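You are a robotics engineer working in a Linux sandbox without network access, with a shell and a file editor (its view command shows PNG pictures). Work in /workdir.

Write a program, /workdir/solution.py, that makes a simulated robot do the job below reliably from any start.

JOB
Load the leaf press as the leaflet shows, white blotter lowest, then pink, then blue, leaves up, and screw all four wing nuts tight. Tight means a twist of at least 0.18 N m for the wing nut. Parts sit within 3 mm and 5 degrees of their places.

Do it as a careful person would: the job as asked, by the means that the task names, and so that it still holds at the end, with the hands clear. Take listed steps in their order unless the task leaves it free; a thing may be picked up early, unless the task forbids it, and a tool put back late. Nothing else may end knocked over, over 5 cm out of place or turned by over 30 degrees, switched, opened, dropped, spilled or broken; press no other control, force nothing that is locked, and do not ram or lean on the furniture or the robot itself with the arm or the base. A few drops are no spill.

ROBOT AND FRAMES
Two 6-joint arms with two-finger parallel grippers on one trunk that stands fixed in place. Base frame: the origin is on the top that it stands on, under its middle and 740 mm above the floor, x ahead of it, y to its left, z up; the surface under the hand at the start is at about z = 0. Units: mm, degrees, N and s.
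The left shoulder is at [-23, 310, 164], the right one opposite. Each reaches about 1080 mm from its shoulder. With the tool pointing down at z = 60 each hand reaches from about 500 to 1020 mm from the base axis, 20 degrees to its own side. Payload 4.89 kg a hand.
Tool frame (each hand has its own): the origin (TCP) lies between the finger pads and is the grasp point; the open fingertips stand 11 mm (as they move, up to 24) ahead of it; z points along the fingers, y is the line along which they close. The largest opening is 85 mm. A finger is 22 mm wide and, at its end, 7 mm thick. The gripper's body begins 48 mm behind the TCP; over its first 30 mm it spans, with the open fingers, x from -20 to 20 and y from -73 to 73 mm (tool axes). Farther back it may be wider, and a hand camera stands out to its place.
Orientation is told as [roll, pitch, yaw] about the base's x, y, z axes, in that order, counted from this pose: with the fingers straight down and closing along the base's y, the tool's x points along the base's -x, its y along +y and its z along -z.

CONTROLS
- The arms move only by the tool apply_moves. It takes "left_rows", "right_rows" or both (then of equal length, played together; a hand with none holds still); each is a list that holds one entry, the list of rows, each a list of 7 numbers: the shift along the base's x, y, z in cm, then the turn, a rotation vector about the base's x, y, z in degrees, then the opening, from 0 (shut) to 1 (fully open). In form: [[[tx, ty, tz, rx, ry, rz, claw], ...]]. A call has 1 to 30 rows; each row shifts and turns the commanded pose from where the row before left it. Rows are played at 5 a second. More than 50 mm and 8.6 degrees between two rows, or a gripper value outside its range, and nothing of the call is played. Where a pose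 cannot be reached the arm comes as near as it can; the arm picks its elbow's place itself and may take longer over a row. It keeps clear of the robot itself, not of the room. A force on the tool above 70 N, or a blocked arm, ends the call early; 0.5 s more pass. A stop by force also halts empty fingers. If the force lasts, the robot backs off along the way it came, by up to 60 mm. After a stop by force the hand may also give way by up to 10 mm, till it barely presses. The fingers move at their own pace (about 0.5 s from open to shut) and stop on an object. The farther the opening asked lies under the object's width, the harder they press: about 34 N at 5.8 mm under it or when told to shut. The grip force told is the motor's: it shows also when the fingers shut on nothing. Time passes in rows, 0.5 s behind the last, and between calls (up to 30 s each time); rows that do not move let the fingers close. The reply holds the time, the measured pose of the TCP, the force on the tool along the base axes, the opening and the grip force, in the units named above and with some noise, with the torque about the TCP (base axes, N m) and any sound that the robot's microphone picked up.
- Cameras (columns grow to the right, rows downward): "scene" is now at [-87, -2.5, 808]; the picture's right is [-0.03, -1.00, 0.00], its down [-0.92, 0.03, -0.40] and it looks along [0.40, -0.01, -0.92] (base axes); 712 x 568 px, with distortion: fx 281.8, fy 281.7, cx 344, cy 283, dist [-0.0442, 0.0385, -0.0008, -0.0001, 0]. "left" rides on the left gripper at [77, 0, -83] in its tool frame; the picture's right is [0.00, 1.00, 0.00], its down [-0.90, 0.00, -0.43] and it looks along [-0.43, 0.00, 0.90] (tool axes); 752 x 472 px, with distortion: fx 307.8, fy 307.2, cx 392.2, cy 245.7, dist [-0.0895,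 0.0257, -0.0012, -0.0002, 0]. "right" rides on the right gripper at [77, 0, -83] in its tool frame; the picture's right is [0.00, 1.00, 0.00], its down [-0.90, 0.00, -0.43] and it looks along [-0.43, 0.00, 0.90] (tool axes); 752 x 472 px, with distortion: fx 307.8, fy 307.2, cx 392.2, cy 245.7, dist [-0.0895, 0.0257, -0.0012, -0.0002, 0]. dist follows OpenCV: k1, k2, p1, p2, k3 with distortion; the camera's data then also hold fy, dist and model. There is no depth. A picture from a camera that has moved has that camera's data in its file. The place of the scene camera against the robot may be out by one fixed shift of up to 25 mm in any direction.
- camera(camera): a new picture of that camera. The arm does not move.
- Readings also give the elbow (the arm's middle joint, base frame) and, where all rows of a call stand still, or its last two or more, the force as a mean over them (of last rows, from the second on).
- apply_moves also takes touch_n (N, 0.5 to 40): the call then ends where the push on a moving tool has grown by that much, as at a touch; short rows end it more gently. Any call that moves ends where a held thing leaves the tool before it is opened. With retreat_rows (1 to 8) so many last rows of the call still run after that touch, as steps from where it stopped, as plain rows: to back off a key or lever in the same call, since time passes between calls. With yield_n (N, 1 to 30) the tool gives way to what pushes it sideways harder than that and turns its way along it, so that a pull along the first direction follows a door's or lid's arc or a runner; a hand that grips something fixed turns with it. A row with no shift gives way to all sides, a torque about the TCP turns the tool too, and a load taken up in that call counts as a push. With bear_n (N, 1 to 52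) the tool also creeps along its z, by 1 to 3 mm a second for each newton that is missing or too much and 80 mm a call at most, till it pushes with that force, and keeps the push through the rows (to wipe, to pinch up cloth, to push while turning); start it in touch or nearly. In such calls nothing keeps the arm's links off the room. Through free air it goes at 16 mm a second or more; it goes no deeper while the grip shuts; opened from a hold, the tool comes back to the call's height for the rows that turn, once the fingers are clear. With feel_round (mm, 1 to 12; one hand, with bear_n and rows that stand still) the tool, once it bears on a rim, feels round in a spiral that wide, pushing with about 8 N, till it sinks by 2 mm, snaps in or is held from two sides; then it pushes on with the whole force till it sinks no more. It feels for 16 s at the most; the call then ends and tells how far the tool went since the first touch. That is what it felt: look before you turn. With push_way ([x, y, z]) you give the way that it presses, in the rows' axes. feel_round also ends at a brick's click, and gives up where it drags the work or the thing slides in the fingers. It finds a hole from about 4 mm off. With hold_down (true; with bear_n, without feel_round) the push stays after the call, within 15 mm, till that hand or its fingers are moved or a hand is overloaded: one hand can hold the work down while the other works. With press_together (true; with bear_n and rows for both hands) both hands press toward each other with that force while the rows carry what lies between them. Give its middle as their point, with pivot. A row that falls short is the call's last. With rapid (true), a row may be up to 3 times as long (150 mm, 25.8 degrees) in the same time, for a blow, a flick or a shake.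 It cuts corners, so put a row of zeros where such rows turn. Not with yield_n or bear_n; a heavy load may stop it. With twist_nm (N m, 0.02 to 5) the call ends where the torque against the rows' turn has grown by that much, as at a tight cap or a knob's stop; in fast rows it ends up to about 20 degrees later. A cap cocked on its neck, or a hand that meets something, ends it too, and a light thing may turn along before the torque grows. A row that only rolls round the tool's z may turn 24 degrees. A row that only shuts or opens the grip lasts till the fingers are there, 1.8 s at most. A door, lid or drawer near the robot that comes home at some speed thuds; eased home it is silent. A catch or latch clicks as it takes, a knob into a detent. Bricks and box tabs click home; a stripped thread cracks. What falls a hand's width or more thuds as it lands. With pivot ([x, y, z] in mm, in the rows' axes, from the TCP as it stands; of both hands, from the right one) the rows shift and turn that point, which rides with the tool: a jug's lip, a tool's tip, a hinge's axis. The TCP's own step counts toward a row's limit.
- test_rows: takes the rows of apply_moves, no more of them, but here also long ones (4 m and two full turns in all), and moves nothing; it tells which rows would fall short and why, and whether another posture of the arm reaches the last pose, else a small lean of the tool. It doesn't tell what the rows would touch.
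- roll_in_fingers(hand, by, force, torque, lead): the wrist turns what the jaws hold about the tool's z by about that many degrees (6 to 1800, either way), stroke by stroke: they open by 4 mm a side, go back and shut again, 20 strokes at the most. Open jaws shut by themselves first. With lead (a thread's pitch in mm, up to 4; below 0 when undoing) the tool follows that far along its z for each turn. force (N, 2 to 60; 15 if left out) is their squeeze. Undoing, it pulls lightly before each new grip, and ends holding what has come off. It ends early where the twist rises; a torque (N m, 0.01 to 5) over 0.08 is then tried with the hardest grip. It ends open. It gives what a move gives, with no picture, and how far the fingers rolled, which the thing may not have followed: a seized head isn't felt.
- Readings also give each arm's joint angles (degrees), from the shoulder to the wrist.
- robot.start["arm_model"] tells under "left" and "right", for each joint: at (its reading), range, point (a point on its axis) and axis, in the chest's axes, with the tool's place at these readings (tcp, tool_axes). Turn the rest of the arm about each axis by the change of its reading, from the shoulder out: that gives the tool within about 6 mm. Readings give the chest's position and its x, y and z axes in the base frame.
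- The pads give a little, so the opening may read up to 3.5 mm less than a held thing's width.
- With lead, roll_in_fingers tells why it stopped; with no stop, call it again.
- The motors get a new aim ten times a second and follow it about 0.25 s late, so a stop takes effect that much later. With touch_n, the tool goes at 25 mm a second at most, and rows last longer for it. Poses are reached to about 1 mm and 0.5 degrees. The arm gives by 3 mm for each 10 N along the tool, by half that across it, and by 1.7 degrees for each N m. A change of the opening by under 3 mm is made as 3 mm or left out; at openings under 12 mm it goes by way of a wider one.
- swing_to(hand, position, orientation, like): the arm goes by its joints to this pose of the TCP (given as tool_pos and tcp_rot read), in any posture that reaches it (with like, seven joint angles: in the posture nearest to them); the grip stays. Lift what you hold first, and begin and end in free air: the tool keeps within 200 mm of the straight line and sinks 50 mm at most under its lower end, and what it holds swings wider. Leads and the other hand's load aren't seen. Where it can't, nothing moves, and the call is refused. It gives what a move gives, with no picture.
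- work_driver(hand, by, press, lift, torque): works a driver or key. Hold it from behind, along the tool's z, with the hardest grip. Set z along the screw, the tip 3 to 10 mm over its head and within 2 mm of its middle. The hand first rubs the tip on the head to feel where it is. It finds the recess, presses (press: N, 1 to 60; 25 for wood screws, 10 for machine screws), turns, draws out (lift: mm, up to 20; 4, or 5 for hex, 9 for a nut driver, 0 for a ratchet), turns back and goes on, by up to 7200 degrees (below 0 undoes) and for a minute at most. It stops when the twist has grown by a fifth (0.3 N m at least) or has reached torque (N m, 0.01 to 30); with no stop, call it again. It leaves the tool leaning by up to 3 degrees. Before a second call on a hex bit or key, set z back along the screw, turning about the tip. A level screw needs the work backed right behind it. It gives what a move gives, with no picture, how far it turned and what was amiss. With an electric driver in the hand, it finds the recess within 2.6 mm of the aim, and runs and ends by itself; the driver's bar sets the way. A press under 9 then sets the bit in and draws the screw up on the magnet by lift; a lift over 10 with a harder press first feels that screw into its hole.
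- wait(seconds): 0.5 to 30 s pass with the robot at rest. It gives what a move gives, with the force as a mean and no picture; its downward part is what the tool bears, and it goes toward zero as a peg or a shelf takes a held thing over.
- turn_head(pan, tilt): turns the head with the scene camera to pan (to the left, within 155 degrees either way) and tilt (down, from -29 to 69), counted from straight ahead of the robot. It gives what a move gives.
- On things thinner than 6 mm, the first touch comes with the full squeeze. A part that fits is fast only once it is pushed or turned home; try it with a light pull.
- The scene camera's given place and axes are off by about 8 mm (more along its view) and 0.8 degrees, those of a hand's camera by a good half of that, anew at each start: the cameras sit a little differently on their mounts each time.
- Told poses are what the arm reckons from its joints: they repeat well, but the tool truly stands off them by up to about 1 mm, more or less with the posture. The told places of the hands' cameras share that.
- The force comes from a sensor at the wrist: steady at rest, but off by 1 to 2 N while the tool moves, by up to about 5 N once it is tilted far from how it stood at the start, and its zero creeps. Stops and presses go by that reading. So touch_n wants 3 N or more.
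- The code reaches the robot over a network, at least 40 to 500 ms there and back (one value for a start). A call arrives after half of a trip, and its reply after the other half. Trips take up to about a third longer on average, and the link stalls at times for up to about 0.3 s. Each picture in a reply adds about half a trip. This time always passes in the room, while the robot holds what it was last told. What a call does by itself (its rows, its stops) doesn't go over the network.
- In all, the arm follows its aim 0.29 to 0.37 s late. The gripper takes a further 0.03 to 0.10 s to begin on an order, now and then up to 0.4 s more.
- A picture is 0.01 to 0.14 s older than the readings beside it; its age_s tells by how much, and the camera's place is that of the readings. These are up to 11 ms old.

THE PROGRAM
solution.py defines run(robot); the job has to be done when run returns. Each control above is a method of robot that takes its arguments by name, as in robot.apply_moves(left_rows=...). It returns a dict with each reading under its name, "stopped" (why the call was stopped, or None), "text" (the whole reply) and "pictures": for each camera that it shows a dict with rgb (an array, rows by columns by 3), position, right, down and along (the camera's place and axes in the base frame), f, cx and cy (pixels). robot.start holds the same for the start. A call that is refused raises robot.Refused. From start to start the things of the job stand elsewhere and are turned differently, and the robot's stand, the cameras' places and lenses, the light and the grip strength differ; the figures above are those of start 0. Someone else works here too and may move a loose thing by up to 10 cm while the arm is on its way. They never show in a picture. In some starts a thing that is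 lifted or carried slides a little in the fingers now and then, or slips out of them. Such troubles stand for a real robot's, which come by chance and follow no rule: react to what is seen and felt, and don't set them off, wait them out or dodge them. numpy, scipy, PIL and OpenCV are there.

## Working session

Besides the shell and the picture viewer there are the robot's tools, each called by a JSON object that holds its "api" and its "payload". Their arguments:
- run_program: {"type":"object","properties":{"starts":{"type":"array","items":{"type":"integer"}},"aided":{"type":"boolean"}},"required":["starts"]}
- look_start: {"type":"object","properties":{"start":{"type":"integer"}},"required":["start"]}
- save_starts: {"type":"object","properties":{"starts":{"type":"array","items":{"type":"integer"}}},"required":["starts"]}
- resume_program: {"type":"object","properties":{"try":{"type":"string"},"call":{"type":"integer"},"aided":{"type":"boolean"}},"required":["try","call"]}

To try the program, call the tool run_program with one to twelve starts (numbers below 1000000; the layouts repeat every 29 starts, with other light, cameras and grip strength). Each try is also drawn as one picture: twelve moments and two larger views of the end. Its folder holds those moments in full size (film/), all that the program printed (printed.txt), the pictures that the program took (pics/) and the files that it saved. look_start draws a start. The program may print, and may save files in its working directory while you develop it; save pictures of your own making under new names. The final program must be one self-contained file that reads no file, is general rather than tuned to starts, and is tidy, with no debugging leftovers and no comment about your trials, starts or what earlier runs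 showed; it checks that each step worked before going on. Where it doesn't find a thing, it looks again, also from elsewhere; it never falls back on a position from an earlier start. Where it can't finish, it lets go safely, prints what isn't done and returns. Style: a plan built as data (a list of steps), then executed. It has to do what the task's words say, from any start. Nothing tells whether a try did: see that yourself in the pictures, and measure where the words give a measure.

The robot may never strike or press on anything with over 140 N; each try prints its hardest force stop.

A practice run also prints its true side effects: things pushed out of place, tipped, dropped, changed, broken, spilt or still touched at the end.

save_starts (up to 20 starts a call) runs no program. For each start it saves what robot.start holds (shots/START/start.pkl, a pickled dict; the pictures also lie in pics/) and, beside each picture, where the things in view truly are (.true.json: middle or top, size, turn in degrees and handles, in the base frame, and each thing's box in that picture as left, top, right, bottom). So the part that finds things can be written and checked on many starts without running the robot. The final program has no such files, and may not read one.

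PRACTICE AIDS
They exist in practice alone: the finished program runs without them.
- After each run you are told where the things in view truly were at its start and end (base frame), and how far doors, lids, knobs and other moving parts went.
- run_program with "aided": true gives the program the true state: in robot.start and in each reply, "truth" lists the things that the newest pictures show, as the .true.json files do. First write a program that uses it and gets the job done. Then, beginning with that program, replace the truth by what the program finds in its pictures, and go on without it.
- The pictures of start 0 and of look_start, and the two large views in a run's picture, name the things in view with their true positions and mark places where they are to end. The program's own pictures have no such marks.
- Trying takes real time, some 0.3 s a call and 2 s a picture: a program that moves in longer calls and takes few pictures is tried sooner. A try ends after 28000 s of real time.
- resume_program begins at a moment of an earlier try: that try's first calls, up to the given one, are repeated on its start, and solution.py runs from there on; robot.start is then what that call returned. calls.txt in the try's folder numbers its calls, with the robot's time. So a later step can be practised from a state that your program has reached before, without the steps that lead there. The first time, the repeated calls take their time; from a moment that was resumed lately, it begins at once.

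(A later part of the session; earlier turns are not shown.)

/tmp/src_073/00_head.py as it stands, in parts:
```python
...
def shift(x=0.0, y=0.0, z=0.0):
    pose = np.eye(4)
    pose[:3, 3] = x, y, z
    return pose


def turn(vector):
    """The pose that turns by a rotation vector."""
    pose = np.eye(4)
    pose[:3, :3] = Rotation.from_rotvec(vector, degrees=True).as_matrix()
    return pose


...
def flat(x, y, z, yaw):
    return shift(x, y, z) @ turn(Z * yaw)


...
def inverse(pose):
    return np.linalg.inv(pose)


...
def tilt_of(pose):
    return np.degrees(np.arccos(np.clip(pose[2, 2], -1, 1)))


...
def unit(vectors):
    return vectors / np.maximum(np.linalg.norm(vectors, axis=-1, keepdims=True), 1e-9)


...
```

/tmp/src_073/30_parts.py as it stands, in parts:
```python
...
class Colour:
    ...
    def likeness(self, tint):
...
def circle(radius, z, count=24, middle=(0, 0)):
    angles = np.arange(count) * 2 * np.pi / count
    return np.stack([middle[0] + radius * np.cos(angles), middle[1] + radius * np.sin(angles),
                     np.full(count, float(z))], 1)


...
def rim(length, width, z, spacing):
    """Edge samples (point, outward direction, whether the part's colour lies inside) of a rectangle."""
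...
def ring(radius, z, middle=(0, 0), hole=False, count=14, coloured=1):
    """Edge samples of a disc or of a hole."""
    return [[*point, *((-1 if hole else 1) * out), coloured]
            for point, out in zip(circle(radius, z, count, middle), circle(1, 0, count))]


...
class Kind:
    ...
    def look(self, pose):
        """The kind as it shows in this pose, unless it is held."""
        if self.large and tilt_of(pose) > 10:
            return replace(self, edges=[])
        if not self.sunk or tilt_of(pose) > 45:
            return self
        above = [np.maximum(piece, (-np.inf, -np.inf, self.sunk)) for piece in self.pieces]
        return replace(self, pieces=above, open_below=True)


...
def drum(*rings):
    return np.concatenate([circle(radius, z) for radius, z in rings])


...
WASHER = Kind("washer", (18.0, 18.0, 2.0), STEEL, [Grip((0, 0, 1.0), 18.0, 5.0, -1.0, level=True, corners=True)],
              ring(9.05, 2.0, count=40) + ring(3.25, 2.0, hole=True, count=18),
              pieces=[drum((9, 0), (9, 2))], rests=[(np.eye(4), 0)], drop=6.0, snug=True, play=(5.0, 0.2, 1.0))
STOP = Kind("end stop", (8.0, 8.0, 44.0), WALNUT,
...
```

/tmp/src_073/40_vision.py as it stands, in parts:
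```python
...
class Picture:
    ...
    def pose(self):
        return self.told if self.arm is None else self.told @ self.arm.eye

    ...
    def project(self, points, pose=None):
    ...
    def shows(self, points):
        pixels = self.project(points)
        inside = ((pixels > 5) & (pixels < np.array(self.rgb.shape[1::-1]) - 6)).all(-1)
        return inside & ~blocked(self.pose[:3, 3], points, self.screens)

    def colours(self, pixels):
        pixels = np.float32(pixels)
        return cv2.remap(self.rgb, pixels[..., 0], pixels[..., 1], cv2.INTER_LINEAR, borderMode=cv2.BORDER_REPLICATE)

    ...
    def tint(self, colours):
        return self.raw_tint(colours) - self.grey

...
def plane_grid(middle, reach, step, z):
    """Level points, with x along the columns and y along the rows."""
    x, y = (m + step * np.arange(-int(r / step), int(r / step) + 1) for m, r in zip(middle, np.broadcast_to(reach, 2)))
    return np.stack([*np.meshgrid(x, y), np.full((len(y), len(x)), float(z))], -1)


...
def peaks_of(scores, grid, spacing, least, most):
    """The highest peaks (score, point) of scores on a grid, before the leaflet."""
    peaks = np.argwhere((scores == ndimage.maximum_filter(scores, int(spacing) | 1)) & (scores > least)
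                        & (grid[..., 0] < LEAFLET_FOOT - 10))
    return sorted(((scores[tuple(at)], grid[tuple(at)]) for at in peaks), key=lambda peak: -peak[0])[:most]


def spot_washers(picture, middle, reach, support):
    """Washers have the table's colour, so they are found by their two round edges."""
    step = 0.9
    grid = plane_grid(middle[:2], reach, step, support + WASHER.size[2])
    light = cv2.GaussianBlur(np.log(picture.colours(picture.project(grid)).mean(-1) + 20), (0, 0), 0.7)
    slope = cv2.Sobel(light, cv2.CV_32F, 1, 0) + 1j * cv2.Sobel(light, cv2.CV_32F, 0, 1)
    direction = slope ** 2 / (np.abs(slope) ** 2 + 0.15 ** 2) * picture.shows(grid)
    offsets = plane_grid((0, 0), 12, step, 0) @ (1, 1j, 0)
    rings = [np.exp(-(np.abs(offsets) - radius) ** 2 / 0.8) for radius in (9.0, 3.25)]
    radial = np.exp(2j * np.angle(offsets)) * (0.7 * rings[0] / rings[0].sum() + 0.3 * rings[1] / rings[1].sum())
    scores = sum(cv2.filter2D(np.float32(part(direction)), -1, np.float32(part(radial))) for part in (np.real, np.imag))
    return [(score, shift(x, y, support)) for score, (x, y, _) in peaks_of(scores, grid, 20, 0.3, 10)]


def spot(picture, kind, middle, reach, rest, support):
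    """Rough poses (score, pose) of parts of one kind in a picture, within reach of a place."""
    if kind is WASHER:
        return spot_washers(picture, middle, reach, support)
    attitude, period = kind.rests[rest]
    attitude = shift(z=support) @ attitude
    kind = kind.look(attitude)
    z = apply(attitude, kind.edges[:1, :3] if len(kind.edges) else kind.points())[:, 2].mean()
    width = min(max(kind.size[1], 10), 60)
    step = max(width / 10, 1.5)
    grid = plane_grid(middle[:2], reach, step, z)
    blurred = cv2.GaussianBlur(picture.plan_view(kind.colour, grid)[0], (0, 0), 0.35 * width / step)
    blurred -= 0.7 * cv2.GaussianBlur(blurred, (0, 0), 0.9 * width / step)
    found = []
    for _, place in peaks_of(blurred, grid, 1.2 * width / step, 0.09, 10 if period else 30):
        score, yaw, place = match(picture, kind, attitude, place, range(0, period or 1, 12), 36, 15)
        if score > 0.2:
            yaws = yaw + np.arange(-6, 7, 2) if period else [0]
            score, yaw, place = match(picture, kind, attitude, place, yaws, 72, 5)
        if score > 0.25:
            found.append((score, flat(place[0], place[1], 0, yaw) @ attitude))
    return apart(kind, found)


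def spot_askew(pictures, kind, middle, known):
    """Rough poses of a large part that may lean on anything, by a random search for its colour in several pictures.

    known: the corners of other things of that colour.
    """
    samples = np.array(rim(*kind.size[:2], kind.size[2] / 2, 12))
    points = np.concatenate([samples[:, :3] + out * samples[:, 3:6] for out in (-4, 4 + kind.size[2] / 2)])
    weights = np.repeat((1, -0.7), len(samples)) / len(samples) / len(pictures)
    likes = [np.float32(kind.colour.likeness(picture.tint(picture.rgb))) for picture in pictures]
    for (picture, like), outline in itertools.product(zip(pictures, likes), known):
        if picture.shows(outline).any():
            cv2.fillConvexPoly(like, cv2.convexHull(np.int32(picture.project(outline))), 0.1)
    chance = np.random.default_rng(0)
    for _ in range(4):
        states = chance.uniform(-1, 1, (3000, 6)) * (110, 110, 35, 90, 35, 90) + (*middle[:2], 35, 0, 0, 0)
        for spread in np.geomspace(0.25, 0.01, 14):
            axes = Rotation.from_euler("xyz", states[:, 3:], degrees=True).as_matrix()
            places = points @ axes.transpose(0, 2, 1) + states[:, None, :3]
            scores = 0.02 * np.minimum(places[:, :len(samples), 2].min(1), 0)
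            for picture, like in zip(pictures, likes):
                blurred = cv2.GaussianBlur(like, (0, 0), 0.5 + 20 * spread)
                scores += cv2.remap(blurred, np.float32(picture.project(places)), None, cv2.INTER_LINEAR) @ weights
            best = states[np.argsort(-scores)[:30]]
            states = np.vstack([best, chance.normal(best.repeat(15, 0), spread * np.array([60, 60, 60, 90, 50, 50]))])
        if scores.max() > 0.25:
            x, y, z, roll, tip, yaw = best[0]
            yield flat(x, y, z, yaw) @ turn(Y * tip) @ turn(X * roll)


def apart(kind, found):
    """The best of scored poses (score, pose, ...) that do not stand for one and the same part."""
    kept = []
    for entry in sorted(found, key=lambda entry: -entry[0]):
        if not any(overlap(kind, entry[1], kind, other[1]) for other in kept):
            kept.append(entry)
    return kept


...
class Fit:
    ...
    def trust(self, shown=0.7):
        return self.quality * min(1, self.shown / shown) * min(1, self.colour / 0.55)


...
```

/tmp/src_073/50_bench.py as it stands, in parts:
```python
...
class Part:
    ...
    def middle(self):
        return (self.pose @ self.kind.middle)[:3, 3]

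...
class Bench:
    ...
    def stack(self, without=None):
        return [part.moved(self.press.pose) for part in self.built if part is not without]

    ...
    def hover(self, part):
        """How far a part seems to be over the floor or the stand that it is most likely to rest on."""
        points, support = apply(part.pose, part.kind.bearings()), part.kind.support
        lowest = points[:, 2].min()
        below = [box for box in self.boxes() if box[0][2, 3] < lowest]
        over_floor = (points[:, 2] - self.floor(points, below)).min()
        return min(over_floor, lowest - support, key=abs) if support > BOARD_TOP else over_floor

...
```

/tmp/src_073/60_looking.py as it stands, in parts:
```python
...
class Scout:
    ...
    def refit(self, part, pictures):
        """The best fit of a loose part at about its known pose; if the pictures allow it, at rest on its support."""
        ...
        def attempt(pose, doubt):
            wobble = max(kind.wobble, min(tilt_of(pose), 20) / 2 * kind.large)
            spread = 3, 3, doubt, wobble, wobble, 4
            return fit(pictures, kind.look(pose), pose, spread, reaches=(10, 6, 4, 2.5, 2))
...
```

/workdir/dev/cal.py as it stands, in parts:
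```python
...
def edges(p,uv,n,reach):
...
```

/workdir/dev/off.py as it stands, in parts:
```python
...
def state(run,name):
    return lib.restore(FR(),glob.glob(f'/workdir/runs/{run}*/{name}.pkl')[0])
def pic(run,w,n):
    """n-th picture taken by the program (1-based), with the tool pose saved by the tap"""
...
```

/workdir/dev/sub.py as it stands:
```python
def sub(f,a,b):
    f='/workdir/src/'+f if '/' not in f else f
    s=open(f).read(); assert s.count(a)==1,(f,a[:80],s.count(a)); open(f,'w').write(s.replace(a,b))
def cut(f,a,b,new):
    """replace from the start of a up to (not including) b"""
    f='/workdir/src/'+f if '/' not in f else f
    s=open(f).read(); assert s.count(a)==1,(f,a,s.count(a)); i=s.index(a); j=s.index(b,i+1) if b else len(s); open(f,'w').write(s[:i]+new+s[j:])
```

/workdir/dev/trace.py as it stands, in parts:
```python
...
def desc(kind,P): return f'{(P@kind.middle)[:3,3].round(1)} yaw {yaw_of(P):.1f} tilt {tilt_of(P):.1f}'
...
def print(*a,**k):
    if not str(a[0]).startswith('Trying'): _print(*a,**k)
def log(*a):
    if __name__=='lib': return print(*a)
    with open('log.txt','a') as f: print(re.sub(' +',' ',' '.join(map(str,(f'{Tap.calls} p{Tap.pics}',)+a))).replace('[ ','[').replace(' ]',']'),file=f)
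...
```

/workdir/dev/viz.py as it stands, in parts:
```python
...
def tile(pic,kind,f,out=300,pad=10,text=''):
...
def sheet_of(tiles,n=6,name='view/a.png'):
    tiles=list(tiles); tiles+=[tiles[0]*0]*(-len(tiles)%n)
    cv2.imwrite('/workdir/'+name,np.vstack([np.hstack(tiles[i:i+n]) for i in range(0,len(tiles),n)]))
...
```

```bash
cd /workdir; cat > /tmp/e.py <<'E'
from sub import *
cut('40_vision.py','def spot_washers(','def spot(picture','''def edge_directions(colours):
    """The direction across the edges in an image, as complex numbers of twice its angle; faint edges count less."""
    light = cv2.GaussianBlur(np.log(colours.mean(-1) + 20), (0, 0), 0.7)
    slope = cv2.Sobel(light, cv2.CV_32F, 1, 0) + 1j * cv2.Sobel(light, cv2.CV_32F, 0, 1)
    return slope ** 2 / (np.abs(slope) ** 2 + 0.15 ** 2)


def spot_washers(picture, middle, reach, support):
    """Washers have the table's colour, so they are found by their two round edges."""
    step = 0.9
    grid = plane_grid(middle[:2], reach, step, support + WASHER.size[2])
    direction = edge_directions(picture.colours(picture.project(grid))) * picture.shows(grid)
    offsets = plane_grid((0, 0), 12, step, 0) @ (1, 1j, 0)
    rings = [np.exp(-(np.abs(offsets) - radius) ** 2 / 0.8) for radius in (9.0, 3.25)]
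    radial = np.exp(2j * np.angle(offsets)) * (0.7 * rings[0] / rings[0].sum() + 0.3 * rings[1] / rings[1].sum())
    scores = sum(cv2.filter2D(np.float32(part(direction)), -1, np.float32(part(radial))) for part in (np.real, np.imag))
    return [(score, shift(x, y, support)) for score, (x, y, _) in peaks_of(scores, grid, 20, 0.3, 10)]


''')
cut('40_vision.py','def spot_askew(','def apart(','''def breed(judge, middle, reach, steps, chance):
    """A random search for the best (score, pose), by ever smaller steps from places and angles within a reach.

    judge: gives the scores of many poses, from their axes and places and from how coarse the search still is.
    """
    states = chance.uniform(-1, 1, (3000, 6)) * reach + (*middle, 0, 0, 0)
    for spread in np.geomspace(0.25, 0.01, 14):
        scores = judge(Rotation.from_euler("xyz", states[:, 3:], degrees=True).as_matrix(), states[:, :3], spread)
        best = states[np.argsort(-scores)[:30]]
        states = np.vstack([best, chance.normal(best.repeat(15, 0), spread * np.array(steps))])
    x, y, z, roll, tip, yaw = best[0]
    return scores.max(), flat(x, y, z, yaw) @ turn(Y * tip) @ turn(X * roll)


def spot_askew(pictures, kind, middle, known):
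    """Rough poses of a large part that may lean on anything, by its colour in several pictures.

    known: the corners of other things of that colour.
    """
    samples = np.array(rim(*kind.size[:2], kind.size[2] / 2, 12))
    points = np.concatenate([samples[:, :3] + out * samples[:, 3:6] for out in (-4, 4 + kind.size[2] / 2)])
    weights = np.repeat((1, -0.7), len(samples)) / len(samples) / len(pictures)
    likes = [np.float32(kind.colour.likeness(picture.tint(picture.rgb))) for picture in pictures]
    for (picture, like), outline in itertools.product(zip(pictures, likes), known):
        if picture.shows(outline).any():
            cv2.fillConvexPoly(like, cv2.convexHull(np.int32(picture.project(outline))), 0.1)

    def judge(axes, origins, spread):
        places = points @ axes.transpose(0, 2, 1) + origins[:, None]
        scores = 0.02 * np.minimum(places[:, :len(samples), 2].min(1), 0)
        for picture, like in zip(pictures, likes):
            blurred = cv2.GaussianBlur(like, (0, 0), 0.5 + 20 * spread)
            scores += cv2.remap(blurred, np.float32(picture.project(places)), None, cv2.INTER_LINEAR) @ weights
        return scores
    chance = np.random.default_rng(0)
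    found = (breed(judge, (*middle[:2], 35), (110, 110, 35, 90, 35, 90), (60, 60, 60, 90, 50, 50), chance)
             for _ in range(4))
    return (pose for score, pose in found if score > 0.25)


def spot_tilted_washers(pictures, seeds):
    """Rough poses of washers that may lean on anything near some places, by their round edges in several pictures."""
    rings = np.stack([circle(radius, 0, 16) for radius in (9.0, 3.25)])
    fields = [edge_directions(picture.rgb) for picture in pictures]
    fields = [np.float32(np.dstack([direction.real, direction.imag])) for direction in fields]

    def judge(axes, origins, spread):
        places = rings.reshape(-1, 3) @ axes.transpose(0, 2, 1) + origins[:, None]
        scores = []
        for picture, directions in zip(pictures, fields):
            pixels = picture.project(places)
            found = cv2.remap(cv2.GaussianBlur(directions, (0, 0), 0.3 + 4 * spread), np.float32(pixels), None,
                              cv2.INTER_LINEAR).reshape(-1, 2, 16, 2) @ (1, -1j)
            outlines = pixels.reshape(-1, 2, 16, 2) @ (1, 1j)
            across = -np.exp(2j * np.angle(np.roll(outlines, 1, 2) - np.roll(outlines, -1, 2)))
            breadth = np.abs((unit(picture.pose[:3, 3] - origins) * axes[:, :, 2]).sum(1))
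            scores.append((found * across).real.mean(2) @ (0.7, 0.3) * np.minimum(0.4 + 1.5 * breadth, 1))
        return (np.mean(scores, 0) + np.min(scores, 0)) / 2 + 0.05 * np.minimum(places[..., 2].min(1), 0)
    chance = np.random.default_rng(0)
    found = [breed(judge, seed + 5 * Z, (9, 9, 9, 0, 90, 90), (6, 6, 8, 0, 60, 80), chance) for seed in seeds]
    return [(score, pose @ inverse(WASHER.middle)) for score, pose in found if score > 0.2]


''')
sub('30_parts.py','''        if self.large and tilt_of(pose) > 10:
''','''        if len(self.edges) and tilt_of(pose) > 10:
''')
sub('30_parts.py','''              pieces=[drum((9, 0), (9, 2))],''','''              marks=ring(3.25, 2.0, hole=True, count=18), pieces=[drum((9, 0), (9, 2))],
             ''')
sub('60_looking.py','''min(tilt_of(pose), 20) / 2 * kind.large)''','''min(tilt_of(pose), 20) / 2 * (kind.large or kind is WASHER))''')
E
dev/py /tmp/e.py; dev/build.sh dev/trace.py dev/r1.py; cat > /tmp/v.py <<'E'
from off import *
w=state('073_start47','s14')
w.bench.loose=[p for p in w.bench.loose if np.linalg.norm(p.middle()-(190,522,15))>10]
T=[]
for ns,pl in (((104,103),(190,521,10)),((105,104),(190,521,10)),((106,105),(190,521,10)),((111,110),(190,521,10)),((116,115),(188,524,10)),((117,116),(188,524,10)),((118,117),(188,524,10)),((122,121),(189,532,10)),((125,124),(189,532,10)),((301,300),(189,532,10)),((310,309),(121,534,10)),((311,310),(121,534,10)),((312,310),(121,534,10)),((313,312),(121,534,10)),((314,313),(121,534,10))):
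    P=[pic('073_start47',w,n) for n in ns]; pl=np.array(pl,float)
    t=time.time()
    S=[e for p in P for e in spot_washers(p,pl,170,6)]
    near=[(round(float(s),2),np.round(np.linalg.norm(q[:2,3]-pl[:2]))) for s,q in S]
    t1=time.time()
    F=spot_tilted_washers(P,[pl]); t2=time.time()
    print(ns,near,'%.2f %.2f'%(t1-t,t2-t1))
    for s,q in F:
        r=w.scout.refit(Part(WASHER,q),P); print('    ',round(s,2),desc(WASHER,q),'->',desc(WASHER,r.pose),'t %.2f'%r.trust(),'hover %.1f'%w.bench.hover(Part(WASHER,r.pose)))
        T+=[tile(p,WASHER.look(r.pose),r,220,text=str(n)) for p,n in zip(P,ns)]
sheet_of(T,8)
E
dev/py /tmp/v.py
```

```text
(104, 103) [(0.97, np.float64(152.0)), (0.96, np.float64(49.0)), (0.88, np.float64(3.0)), (0.87, np.float64(99.0)), (0.43, np.float64(116.0)), (0.38, np.float64(86.0)), (0.35, np.float64(173.0)), (0.34, np.float64(104.0)), (0.33, np.float64(115.0)), (0.3, np.float64(167.0)), (0.98, np.float64(53.0)), (0.97, np.float64(105.0)), (0.77, np.float64(5.0)), (0.51, np.float64(156.0)), (0.43, np.float64(108.0)), (0.39, np.float64(83.0)), (0.38, np.float64(104.0)), (0.32, np.float64(149.0)), (0.32, np.float64(67.0))] 0.25 0.22
  refit free 0.98 hover -1.7 rest 0.93
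     0.86 [188.7 524.6  17.4] yaw -91.9 tilt 15.7 -> [188.9 524.5  18. ] yaw -93.3 tilt 26.5 t 0.93 hover -0.9
(105, 104) [(0.94, np.float64(56.0)), (0.85, np.float64(107.0)), (0.74, np.float64(158.0)), (0.73, np.float64(7.0)), (0.44, np.float64(107.0)), (0.36, np.float64(103.0)), (0.35, np.float64(77.0)), (0.33, np.float64(93.0)), (0.32, np.float64(176.0)), (0.97, np.float64(152.0)), (0.96, np.float64(49.0)), (0.88, np.float64(3.0)), (0.87, np.float64(99.0)), (0.43, np.float64(116.0)), (0.38, np.float64(86.0)), (0.35, np.float64(173.0)), (0.34, np.float64(104.0)), (0.33, np.float64(115.0)), (0.3, np.float64(167.0))] 0.21 0.21
  refit free 0.98 hover -1.8 rest 0.91
     0.86 [188.4 524.6  17.1] yaw -78.3 tilt 14.8 -> [188.9 524.4  17.9] yaw -77.5 tilt 26.7 t 0.91 hover -1.1
(106, 105) [(0.96, np.float64(105.0)), (0.89, np.float64(53.0)), (0.82, np.float64(5.0)), (0.73, np.float64(156.0)), (0.43, np.float64(111.0)), (0.39, np.float64(82.0)), (0.33, np.float64(141.0)), (0.33, np.float64(105.0)), (0.32, np.float64(67.0)), (0.32, np.float64(162.0)), (0.94, np.float64(56.0)), (0.85, np.float64(107.0)), (0.74, np.float64(158.0)), (0.73, np.float64(7.0)), (0.44, np.float64(107.0)), (0.36, np.float64(103.0)), (0.35, np.float64(77.0)), (0.33, np.float64(93.0)), (0.32, np.float64(176.0))] 0.24 0.24
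  refit free 0.93 hover -1.1 rest 0.91
     0.84 [188.8 524.   19. ] yaw 100.5 tilt 13.7 -> [189.  524.1  18.6] yaw 101.6 tilt 26.8 t 0.91 hover -0.3
(111, 110) [(0.96, np.float64(100.0)), (0.96, np.float64(152.0)), (0.95, np.float64(49.0)), (0.81, np.float64(5.0)), (0.42, np.float64(120.0)), (0.4, np.float64(85.0)), (0.35, np.float64(105.0)), (0.35, np.float64(87.0)), (0.31, np.float64(167.0)), (0.3, np.float64(149.0)), (0.96, np.float64(53.0)), (0.78, np.float64(5.0)), (0.41, np.float64(107.0)), (0.4, np.float64(104.0)), (0.4, np.float64(82.0)), (0.39, np.float64(92.0)), (0.37, np.float64(104.0)), (0.34, np.float64(68.0)), (0.34, np.float64(168.0)), (0.32, np.float64(161.0))] 0.25 0.24
  refit free 1.00 hover -1.2 rest 0.98
     0.83 [188.4 524.5  17. ] yaw -78.2 tilt 13.7 -> [188.7 524.3  17.6] yaw -78.5 tilt 24.3 t 0.98 hover -1.0
(116, 115) [(0.97, np.float64(49.0)), (0.97, np.float64(100.0)), (0.95, np.float64(152.0)), (0.46, np.float64(7.0)), (0.41, np.float64(118.0)), (0.39, np.float64(90.0)), (0.38, np.float64(159.0)), (0.33, np.float64(85.0)), (0.32, np.float64(148.0)), (0.32, np.float64(104.0)), (0.97, np.float64(52.0)), (0.88, np.float64(103.0)), (0.82, np.float64(154.0)), (0.41, np.float64(108.0)), (0.4, np.float64(8.0)), (0.4, np.float64(108.0)), (0.35, np.float64(83.0)), (0.33, np.float64(169.0)), (0.32, np.float64(149.0)), (0.3, np.float64(69.0))] 0.24 0.23
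  refit free 0.92 hover 1.1 rest 0.88
     0.8 [188.8 531.3  13.5] yaw 94.0 tilt 46.7 -> [188.6 530.6  13.1] yaw 91.0 tilt 45.0 t 0.88 hover 0.1
(117, 116) [(0.97, np.float64(48.0)), (0.95, np.float64(99.0)), (0.91, np.float64(150.0)), (0.82, np.float64(5.0)), (0.43, np.float64(111.0)), (0.39, np.float64(169.0)), (0.37, np.float64(67.0)), (0.37, np.float64(87.0)), (0.33, np.float64(147.0)), (0.32, np.float64(185.0)), (0.97, np.float64(49.0)), (0.97, np.float64(100.0)), (0.95, np.float64(152.0)), (0.46, np.float64(7.0)), (0.41, np.float64(118.0)), (0.39, np.float64(90.0)), (0.38, np.float64(159.0)), (0.33, np.float64(85.0)), (0.32, np.float64(148.0)), (0.32, np.float64(104.0))] 0.25 0.24
  refit free 0.88 hover 0.2 rest 0.84
     0.81 [187.9 531.   11.9] yaw -85.6 tilt 47.9 -> [188.4 530.5  13.1] yaw -91.9 tilt 44.6 t 0.84 hover 0.1
(118, 117) [(0.94, np.float64(101.0)), (0.9, np.float64(153.0)), (0.9, np.float64(50.0)), (0.61, np.float64(7.0)), (0.41, np.float64(111.0)), (0.37, np.float64(84.0)), (0.37, np.float64(108.0)), (0.36, np.float64(168.0)), (0.31, np.float64(132.0)), (0.31, np.float64(169.0)), (0.97, np.float64(48.0)), (0.95, np.float64(99.0)), (0.91, np.float64(150.0)), (0.82, np.float64(5.0)), (0.43, np.float64(111.0)), (0.39, np.float64(169.0)), (0.37, np.float64(67.0)), (0.37, np.float64(87.0)), (0.33, np.float64(147.0)), (0.32, np.float64(185.0))] 0.24 0.23
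  refit free 0.96 hover -0.1 rest 0.94
     0.91 [188.3 531.1  11.9] yaw -89.0 tilt 49.3 -> [188.4 530.5  13. ] yaw -95.4 tilt 44.6 t 0.94 hover 0.0
(122, 121) [(0.97, np.float64(141.0)), (0.96, np.float64(90.0)), (0.94, np.float64(38.0)), (0.73, np.float64(4.0)), (0.41, np.float64(126.0)), (0.39, np.float64(112.0)), (0.37, np.float64(95.0)), (0.34, np.float64(84.0)), (0.31, np.float64(167.0)), (0.3, np.float64(65.0)), (0.96, np.float64(43.0)), (0.8, np.float64(93.0)), (0.44, np.float64(1.0)), (0.39, np.float64(113.0)), (0.38, np.float64(111.0)), (0.37, np.float64(89.0)), (0.36, np.float64(64.0)), (0.35, np.float64(89.0)), (0.33, np.float64(154.0)), (0.32, np.float64(177.0))] 0.23 0.23
  refit free 0.92 hover -0.4 rest 0.93
     0.82 [188.2 530.9  12.3] yaw -82.4 tilt 41.4 -> [188.7 530.7  13. ] yaw -84.6 tilt 45.3 t 0.93 hover -0.1
(125, 124) [(0.97, np.float64(90.0)), (0.85, np.float64(37.0)), (0.79, np.float64(5.0)), (0.46, np.float64(127.0)), (0.35, np.float64(69.0)), (0.34, np.float64(99.0)), (0.34, np.float64(116.0)), (0.31, np.float64(124.0)), (0.3, np.float64(63.0)), (0.96, np.float64(93.0)), (0.93, np.float64(145.0)), (0.93, np.float64(42.0)), (0.62, np.float64(2.0)), (0.42, np.float64(117.0)), (0.38, np.float64(92.0)), (0.38, np.float64(63.0)), (0.36, np.float64(112.0)), (0.32, np.float64(187.0)), (0.31, np.float64(86.0))] 0.24 0.24
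  refit free 0.90 hover -0.5 rest 0.90
     0.89 [188.6 530.8  13.6] yaw 95.8 tilt 40.2 -> [188.7 530.6  12.8] yaw 100.7 tilt 45.1 t 0.90 hover -0.2
(301, 300) [(0.83, np.float64(4.0)), (0.51, np.float64(41.0)), (0.51, np.float64(92.0)), (0.5, np.float64(122.0)), (0.46, np.float64(140.0)), (0.36, np.float64(97.0)), (0.34, np.float64(115.0)), (0.32, np.float64(63.0)), (0.31, np.float64(138.0)), (0.6, np.float64(142.0)), (0.53, np.float64(91.0)), (0.52, np.float64(2.0)), (0.45, np.float64(113.0)), (0.38, np.float64(110.0)), (0.38, np.float64(91.0)), (0.37, np.float64(40.0)), (0.34, np.float64(123.0)), (0.33, np.float64(140.0)), (0.32, np.float64(165.0))] 0.23 0.23
  refit free 0.93 hover -0.8 rest 0.88
     0.86 [188.5 531.4  13.5] yaw 101.3 tilt 46.9 -> [188.4 530.6  12.9] yaw 101.7 tilt 45.0 t 0.88 hover -0.2
(310, 309) [(0.58, np.float64(81.0)), (0.56, np.float64(116.0)), (0.46, np.float64(90.0)), (0.43, np.float64(178.0)), (0.42, np.float64(147.0)), (0.38, np.float64(72.0)), (0.32, np.float64(130.0)), (0.31, np.float64(70.0)), (0.54, np.float64(160.0)), (0.53, np.float64(81.0)), (0.52, np.float64(2.0)), (0.51, np.float64(70.0)), (0.49, np.float64(117.0)), (0.46, np.float64(72.0)), (0.41, np.float64(140.0)), (0.4, np.float64(130.0)), (0.38, np.float64(176.0)), (0.31, np.float64(72.0))] 0.24 0.24
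  refit free 0.68 hover -0.2 rest 0.48
     0.46 [119.8 533.6  10.5] yaw -8.6 tilt 57.1 -> [119.6 533.7   8.5] yaw -4.6 tilt 69.0 t 0.68 hover -0.2
(311, 310) [(0.55, np.float64(81.0)), (0.52, np.float64(159.0)), (0.5, np.float64(1.0)), (0.49, np.float64(81.0)), (0.47, np.float64(116.0)), (0.4, np.float64(31.0)), (0.4, np.float64(34.0)), (0.34, np.float64(161.0)), (0.33, np.float64(137.0)), (0.32, np.float64(184.0)), (0.58, np.float64(81.0)), (0.56, np.float64(116.0)), (0.46, np.float64(90.0)), (0.43, np.float64(178.0)), (0.42, np.float64(147.0)), (0.38, np.float64(72.0)), (0.32, np.float64(130.0)), (0.31, np.float64(70.0))] 0.24 0.24
  refit free 0.55 hover -1.1 rest 0.62
     0.45 [123.9 534.3   8.6] yaw -45.0 tilt 70.6 -> [124.2 536.4   9. ] yaw 18.7 tilt 89.6 t 0.62 hover 0.0
(312, 310) [(0.58, np.float64(71.0)), (0.52, np.float64(160.0)), (0.49, np.float64(115.0)), (0.47, np.float64(82.0)), (0.45, np.float64(76.0)), (0.38, np.float64(176.0)), (0.36, np.float64(129.0)), (0.32, np.float64(167.0)), (0.58, np.float64(81.0)), (0.56, np.float64(116.0)), (0.46, np.float64(90.0)), (0.43, np.float64(178.0)), (0.42, np.float64(147.0)), (0.38, np.float64(72.0)), (0.32, np.float64(130.0)), (0.31, np.float64(70.0))] 0.24 0.24
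  refit free 0.54 hover 1.4 rest 0.62
     0.36 [121.8 532.6  11.4] yaw -47.4 tilt 61.3 -> [123.7 536.    9.1] yaw -21.3 tilt 86.4 t 0.62 hover 0.1
(313, 312) [(0.55, np.float64(161.0)), (0.54, np.float64(73.0)), (0.46, np.float64(2.0)), (0.37, np.float64(129.0)), (0.36, np.float64(140.0)), (0.36, np.float64(117.0)), (0.33, np.float64(76.0)), (0.33, np.float64(126.0)), (0.58, np.float64(71.0)), (0.52, np.float64(160.0)), (0.49, np.float64(115.0)), (0.47, np.float64(82.0)), (0.45, np.float64(76.0)), (0.38, np.float64(176.0)), (0.36, np.float64(129.0)), (0.32, np.float64(167.0))] 0.23 0.24
  refit free 0.77 hover -1.1 rest 0.69
     0.43 [122.3 532.5  10.5] yaw -39.3 tilt 67.9 -> [120.4 532.6   9. ] yaw 150.0 tilt 103.0 t 0.69 hover -0.0
(314, 313) [(0.45, np.float64(78.0)), (0.45, np.float64(130.0)), (0.44, np.float64(4.0)), (0.43, np.float64(116.0)), (0.4, np.float64(71.0)), (0.36, np.float64(178.0)), (0.36, np.float64(83.0)), (0.36, np.float64(143.0)), (0.33, np.float64(95.0)), (0.55, np.float64(161.0)), (0.54, np.float64(73.0)), (0.46, np.float64(2.0)), (0.37, np.float64(129.0)), (0.36, np.float64(140.0)), (0.36, np.float64(117.0)), (0.33, np.float64(76.0)), (0.33, np.float64(126.0))] 0.17 0.15
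  refit free 0.66 hover 2.2 rest 0.61
     0.55 [123.2 532.   12.3] yaw -42.2 tilt 65.5 -> [122.7 531.5   8.9] yaw -32.7 tilt 72.3 t 0.61 hover -0.0
```

View /workdir/view/a.png

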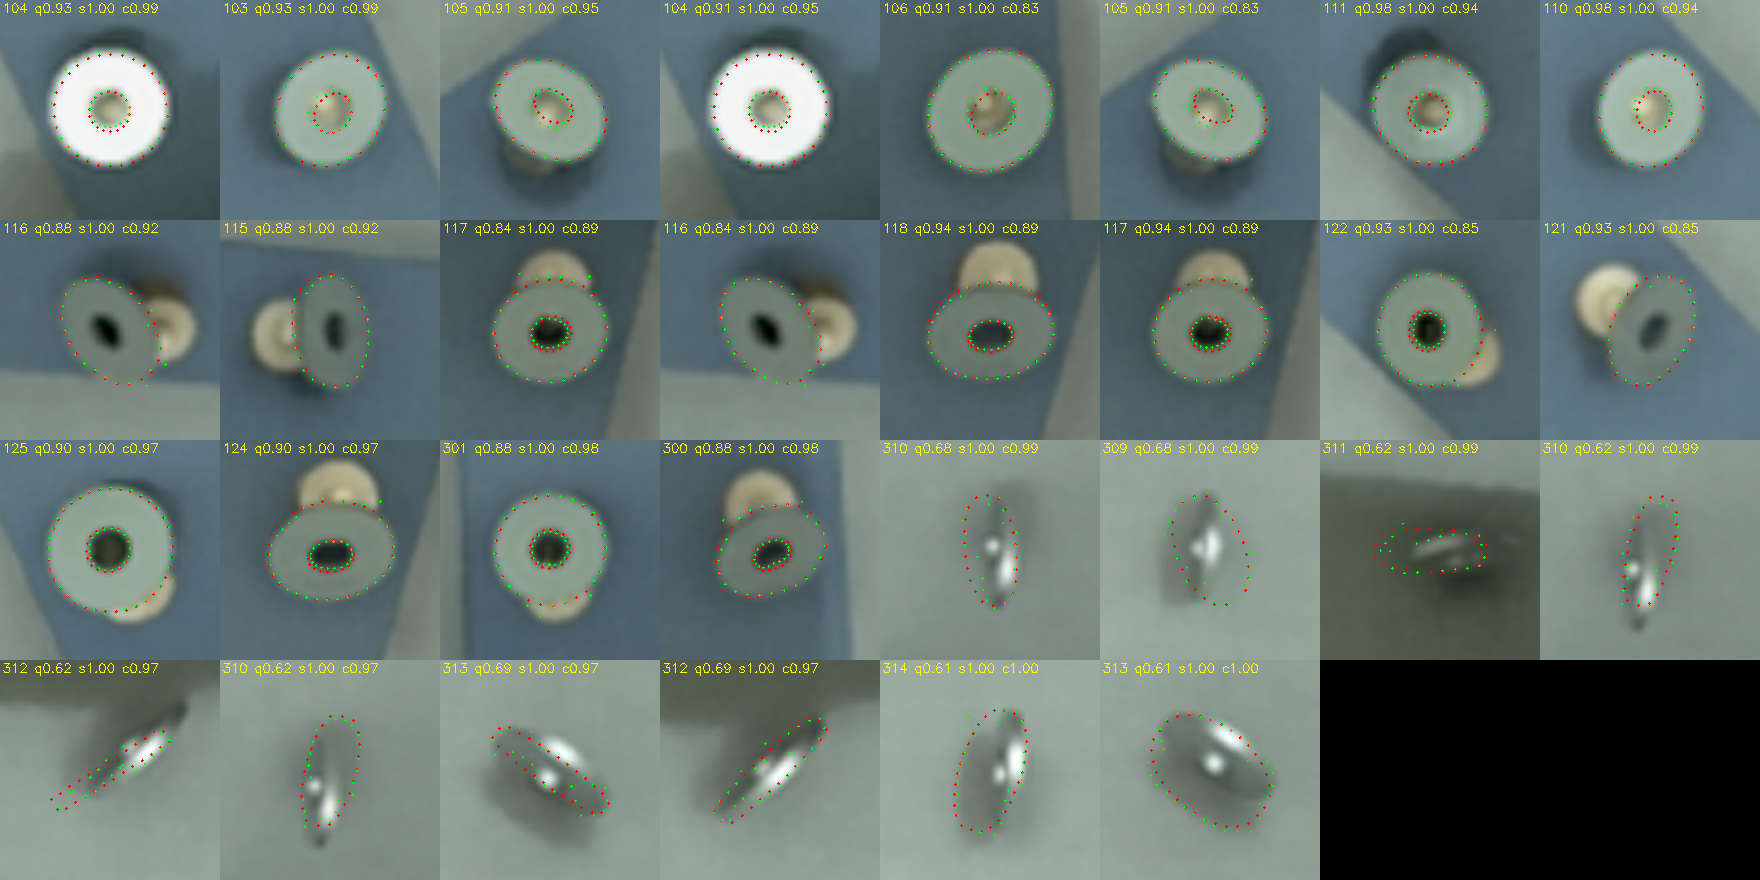

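```bash
cd /workdir; wc -l src/*; diff -r /tmp/src_073 src | head -250
```

```text
   110 src/00_head.py
   199 src/10_arm.py
   252 src/20_motion.py
   229 src/30_parts.py
   430 src/40_vision.py
   158 src/50_bench.py
   267 src/55_planner.py
   293 src/60_looking.py
   492 src/70_skills.py
    57 src/80_plan.py
  2487 total
diff -r /tmp/src_073/30_parts.py src/30_parts.py
165c165
<         if self.large and tilt_of(pose) > 10:
---
>         if len(self.edges) and tilt_of(pose) > 10:
217c217,218
<               pieces=[drum((9, 0), (9, 2))], rests=[(np.eye(4), 0)], drop=6.0, snug=True, play=(5.0, 0.2, 1.0))
---
>               marks=ring(3.25, 2.0, hole=True, count=18), pieces=[drum((9, 0), (9, 2))],
>               rests=[(np.eye(4), 0)], drop=6.0, snug=True, play=(5.0, 0.2, 1.0))
diff -r /tmp/src_073/40_vision.py src/40_vision.py
158a159,165
> def edge_directions(colours):
>     """The direction across the edges in an image, as complex numbers of twice its angle; faint edges count less."""
>     light = cv2.GaussianBlur(np.log(colours.mean(-1) + 20), (0, 0), 0.7)
>     slope = cv2.Sobel(light, cv2.CV_32F, 1, 0) + 1j * cv2.Sobel(light, cv2.CV_32F, 0, 1)
>     return slope ** 2 / (np.abs(slope) ** 2 + 0.15 ** 2)
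> 
> 
163,165c170
<     light = cv2.GaussianBlur(np.log(picture.colours(picture.project(grid)).mean(-1) + 20), (0, 0), 0.7)
<     slope = cv2.Sobel(light, cv2.CV_32F, 1, 0) + 1j * cv2.Sobel(light, cv2.CV_32F, 0, 1)
<     direction = slope ** 2 / (np.abs(slope) ** 2 + 0.15 ** 2) * picture.shows(grid)
---
>     direction = edge_directions(picture.colours(picture.project(grid))) * picture.shows(grid)
196a202,215
> def breed(judge, middle, reach, steps, chance):
>     """A random search for the best (score, pose), by ever smaller steps from places and angles within a reach.
> 
>     judge: gives the scores of many poses, from their axes and places and from how coarse the search still is.
>     """
>     states = chance.uniform(-1, 1, (3000, 6)) * reach + (*middle, 0, 0, 0)
>     for spread in np.geomspace(0.25, 0.01, 14):
>         scores = judge(Rotation.from_euler("xyz", states[:, 3:], degrees=True).as_matrix(), states[:, :3], spread)
>         best = states[np.argsort(-scores)[:30]]
>         states = np.vstack([best, chance.normal(best.repeat(15, 0), spread * np.array(steps))])
>     x, y, z, roll, tip, yaw = best[0]
>     return scores.max(), flat(x, y, z, yaw) @ turn(Y * tip) @ turn(X * roll)
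> 
> 
198c217
<     """Rough poses of a large part that may lean on anything, by a random search for its colour in several pictures.
---
>     """Rough poses of a large part that may lean on anything, by its colour in several pictures.
208a228,259
> 
>     def judge(axes, origins, spread):
>         places = points @ axes.transpose(0, 2, 1) + origins[:, None]
>         scores = 0.02 * np.minimum(places[:, :len(samples), 2].min(1), 0)
>         for picture, like in zip(pictures, likes):
>             blurred = cv2.GaussianBlur(like, (0, 0), 0.5 + 20 * spread)
>             scores += cv2.remap(blurred, np.float32(picture.project(places)), None, cv2.INTER_LINEAR) @ weights
>         return scores
>     chance = np.random.default_rng(0)
>     found = (breed(judge, (*middle[:2], 35), (110, 110, 35, 90, 35, 90), (60, 60, 60, 90, 50, 50), chance)
>              for _ in range(4))
>     return (pose for score, pose in found if score > 0.25)
> 
> 
> def spot_tilted_washers(pictures, seeds):
>     """Rough poses of washers that may lean on anything near some places, by their round edges in several pictures."""
>     rings = np.stack([circle(radius, 0, 16) for radius in (9.0, 3.25)])
>     fields = [edge_directions(picture.rgb) for picture in pictures]
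>     fields = [np.float32(np.dstack([direction.real, direction.imag])) for direction in fields]
> 
>     def judge(axes, origins, spread):
>         places = rings.reshape(-1, 3) @ axes.transpose(0, 2, 1) + origins[:, None]
>         scores = []
>         for picture, directions in zip(pictures, fields):
>             pixels = picture.project(places)
>             found = cv2.remap(cv2.GaussianBlur(directions, (0, 0), 0.3 + 4 * spread), np.float32(pixels), None,
>                               cv2.INTER_LINEAR).reshape(-1, 2, 16, 2) @ (1, -1j)
>             outlines = pixels.reshape(-1, 2, 16, 2) @ (1, 1j)
>             across = -np.exp(2j * np.angle(np.roll(outlines, 1, 2) - np.roll(outlines, -1, 2)))
>             breadth = np.abs((unit(picture.pose[:3, 3] - origins) * axes[:, :, 2]).sum(1))
>             scores.append((found * across).real.mean(2) @ (0.7, 0.3) * np.minimum(0.4 + 1.5 * breadth, 1))
>         return (np.mean(scores, 0) + np.min(scores, 0)) / 2 + 0.05 * np.minimum(places[..., 2].min(1), 0)
210,223c261,262
<     for _ in range(4):
<         states = chance.uniform(-1, 1, (3000, 6)) * (110, 110, 35, 90, 35, 90) + (*middle[:2], 35, 0, 0, 0)
<         for spread in np.geomspace(0.25, 0.01, 14):
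<             axes = Rotation.from_euler("xyz", states[:, 3:], degrees=True).as_matrix()
<             places = points @ axes.transpose(0, 2, 1) + states[:, None, :3]
<             scores = 0.02 * np.minimum(places[:, :len(samples), 2].min(1), 0)
<             for picture, like in zip(pictures, likes):
<                 blurred = cv2.GaussianBlur(like, (0, 0), 0.5 + 20 * spread)
<                 scores += cv2.remap(blurred, np.float32(picture.project(places)), None, cv2.INTER_LINEAR) @ weights
<             best = states[np.argsort(-scores)[:30]]
<             states = np.vstack([best, chance.normal(best.repeat(15, 0), spread * np.array([60, 60, 60, 90, 50, 50]))])
<         if scores.max() > 0.25:
<             x, y, z, roll, tip, yaw = best[0]
<             yield flat(x, y, z, yaw) @ turn(Y * tip) @ turn(X * roll)
---
>     found = [breed(judge, seed + 5 * Z, (9, 9, 9, 0, 90, 90), (6, 6, 8, 0, 60, 80), chance) for seed in seeds]
>     return [(score, pose @ inverse(WASHER.middle)) for score, pose in found if score > 0.2]
diff -r /tmp/src_073/60_looking.py src/60_looking.py
235c235
<             wobble = max(kind.wobble, min(tilt_of(pose), 20) / 2 * kind.large)
---
>             wobble = max(kind.wobble, min(tilt_of(pose), 20) / 2 * (kind.large or kind is WASHER))
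```

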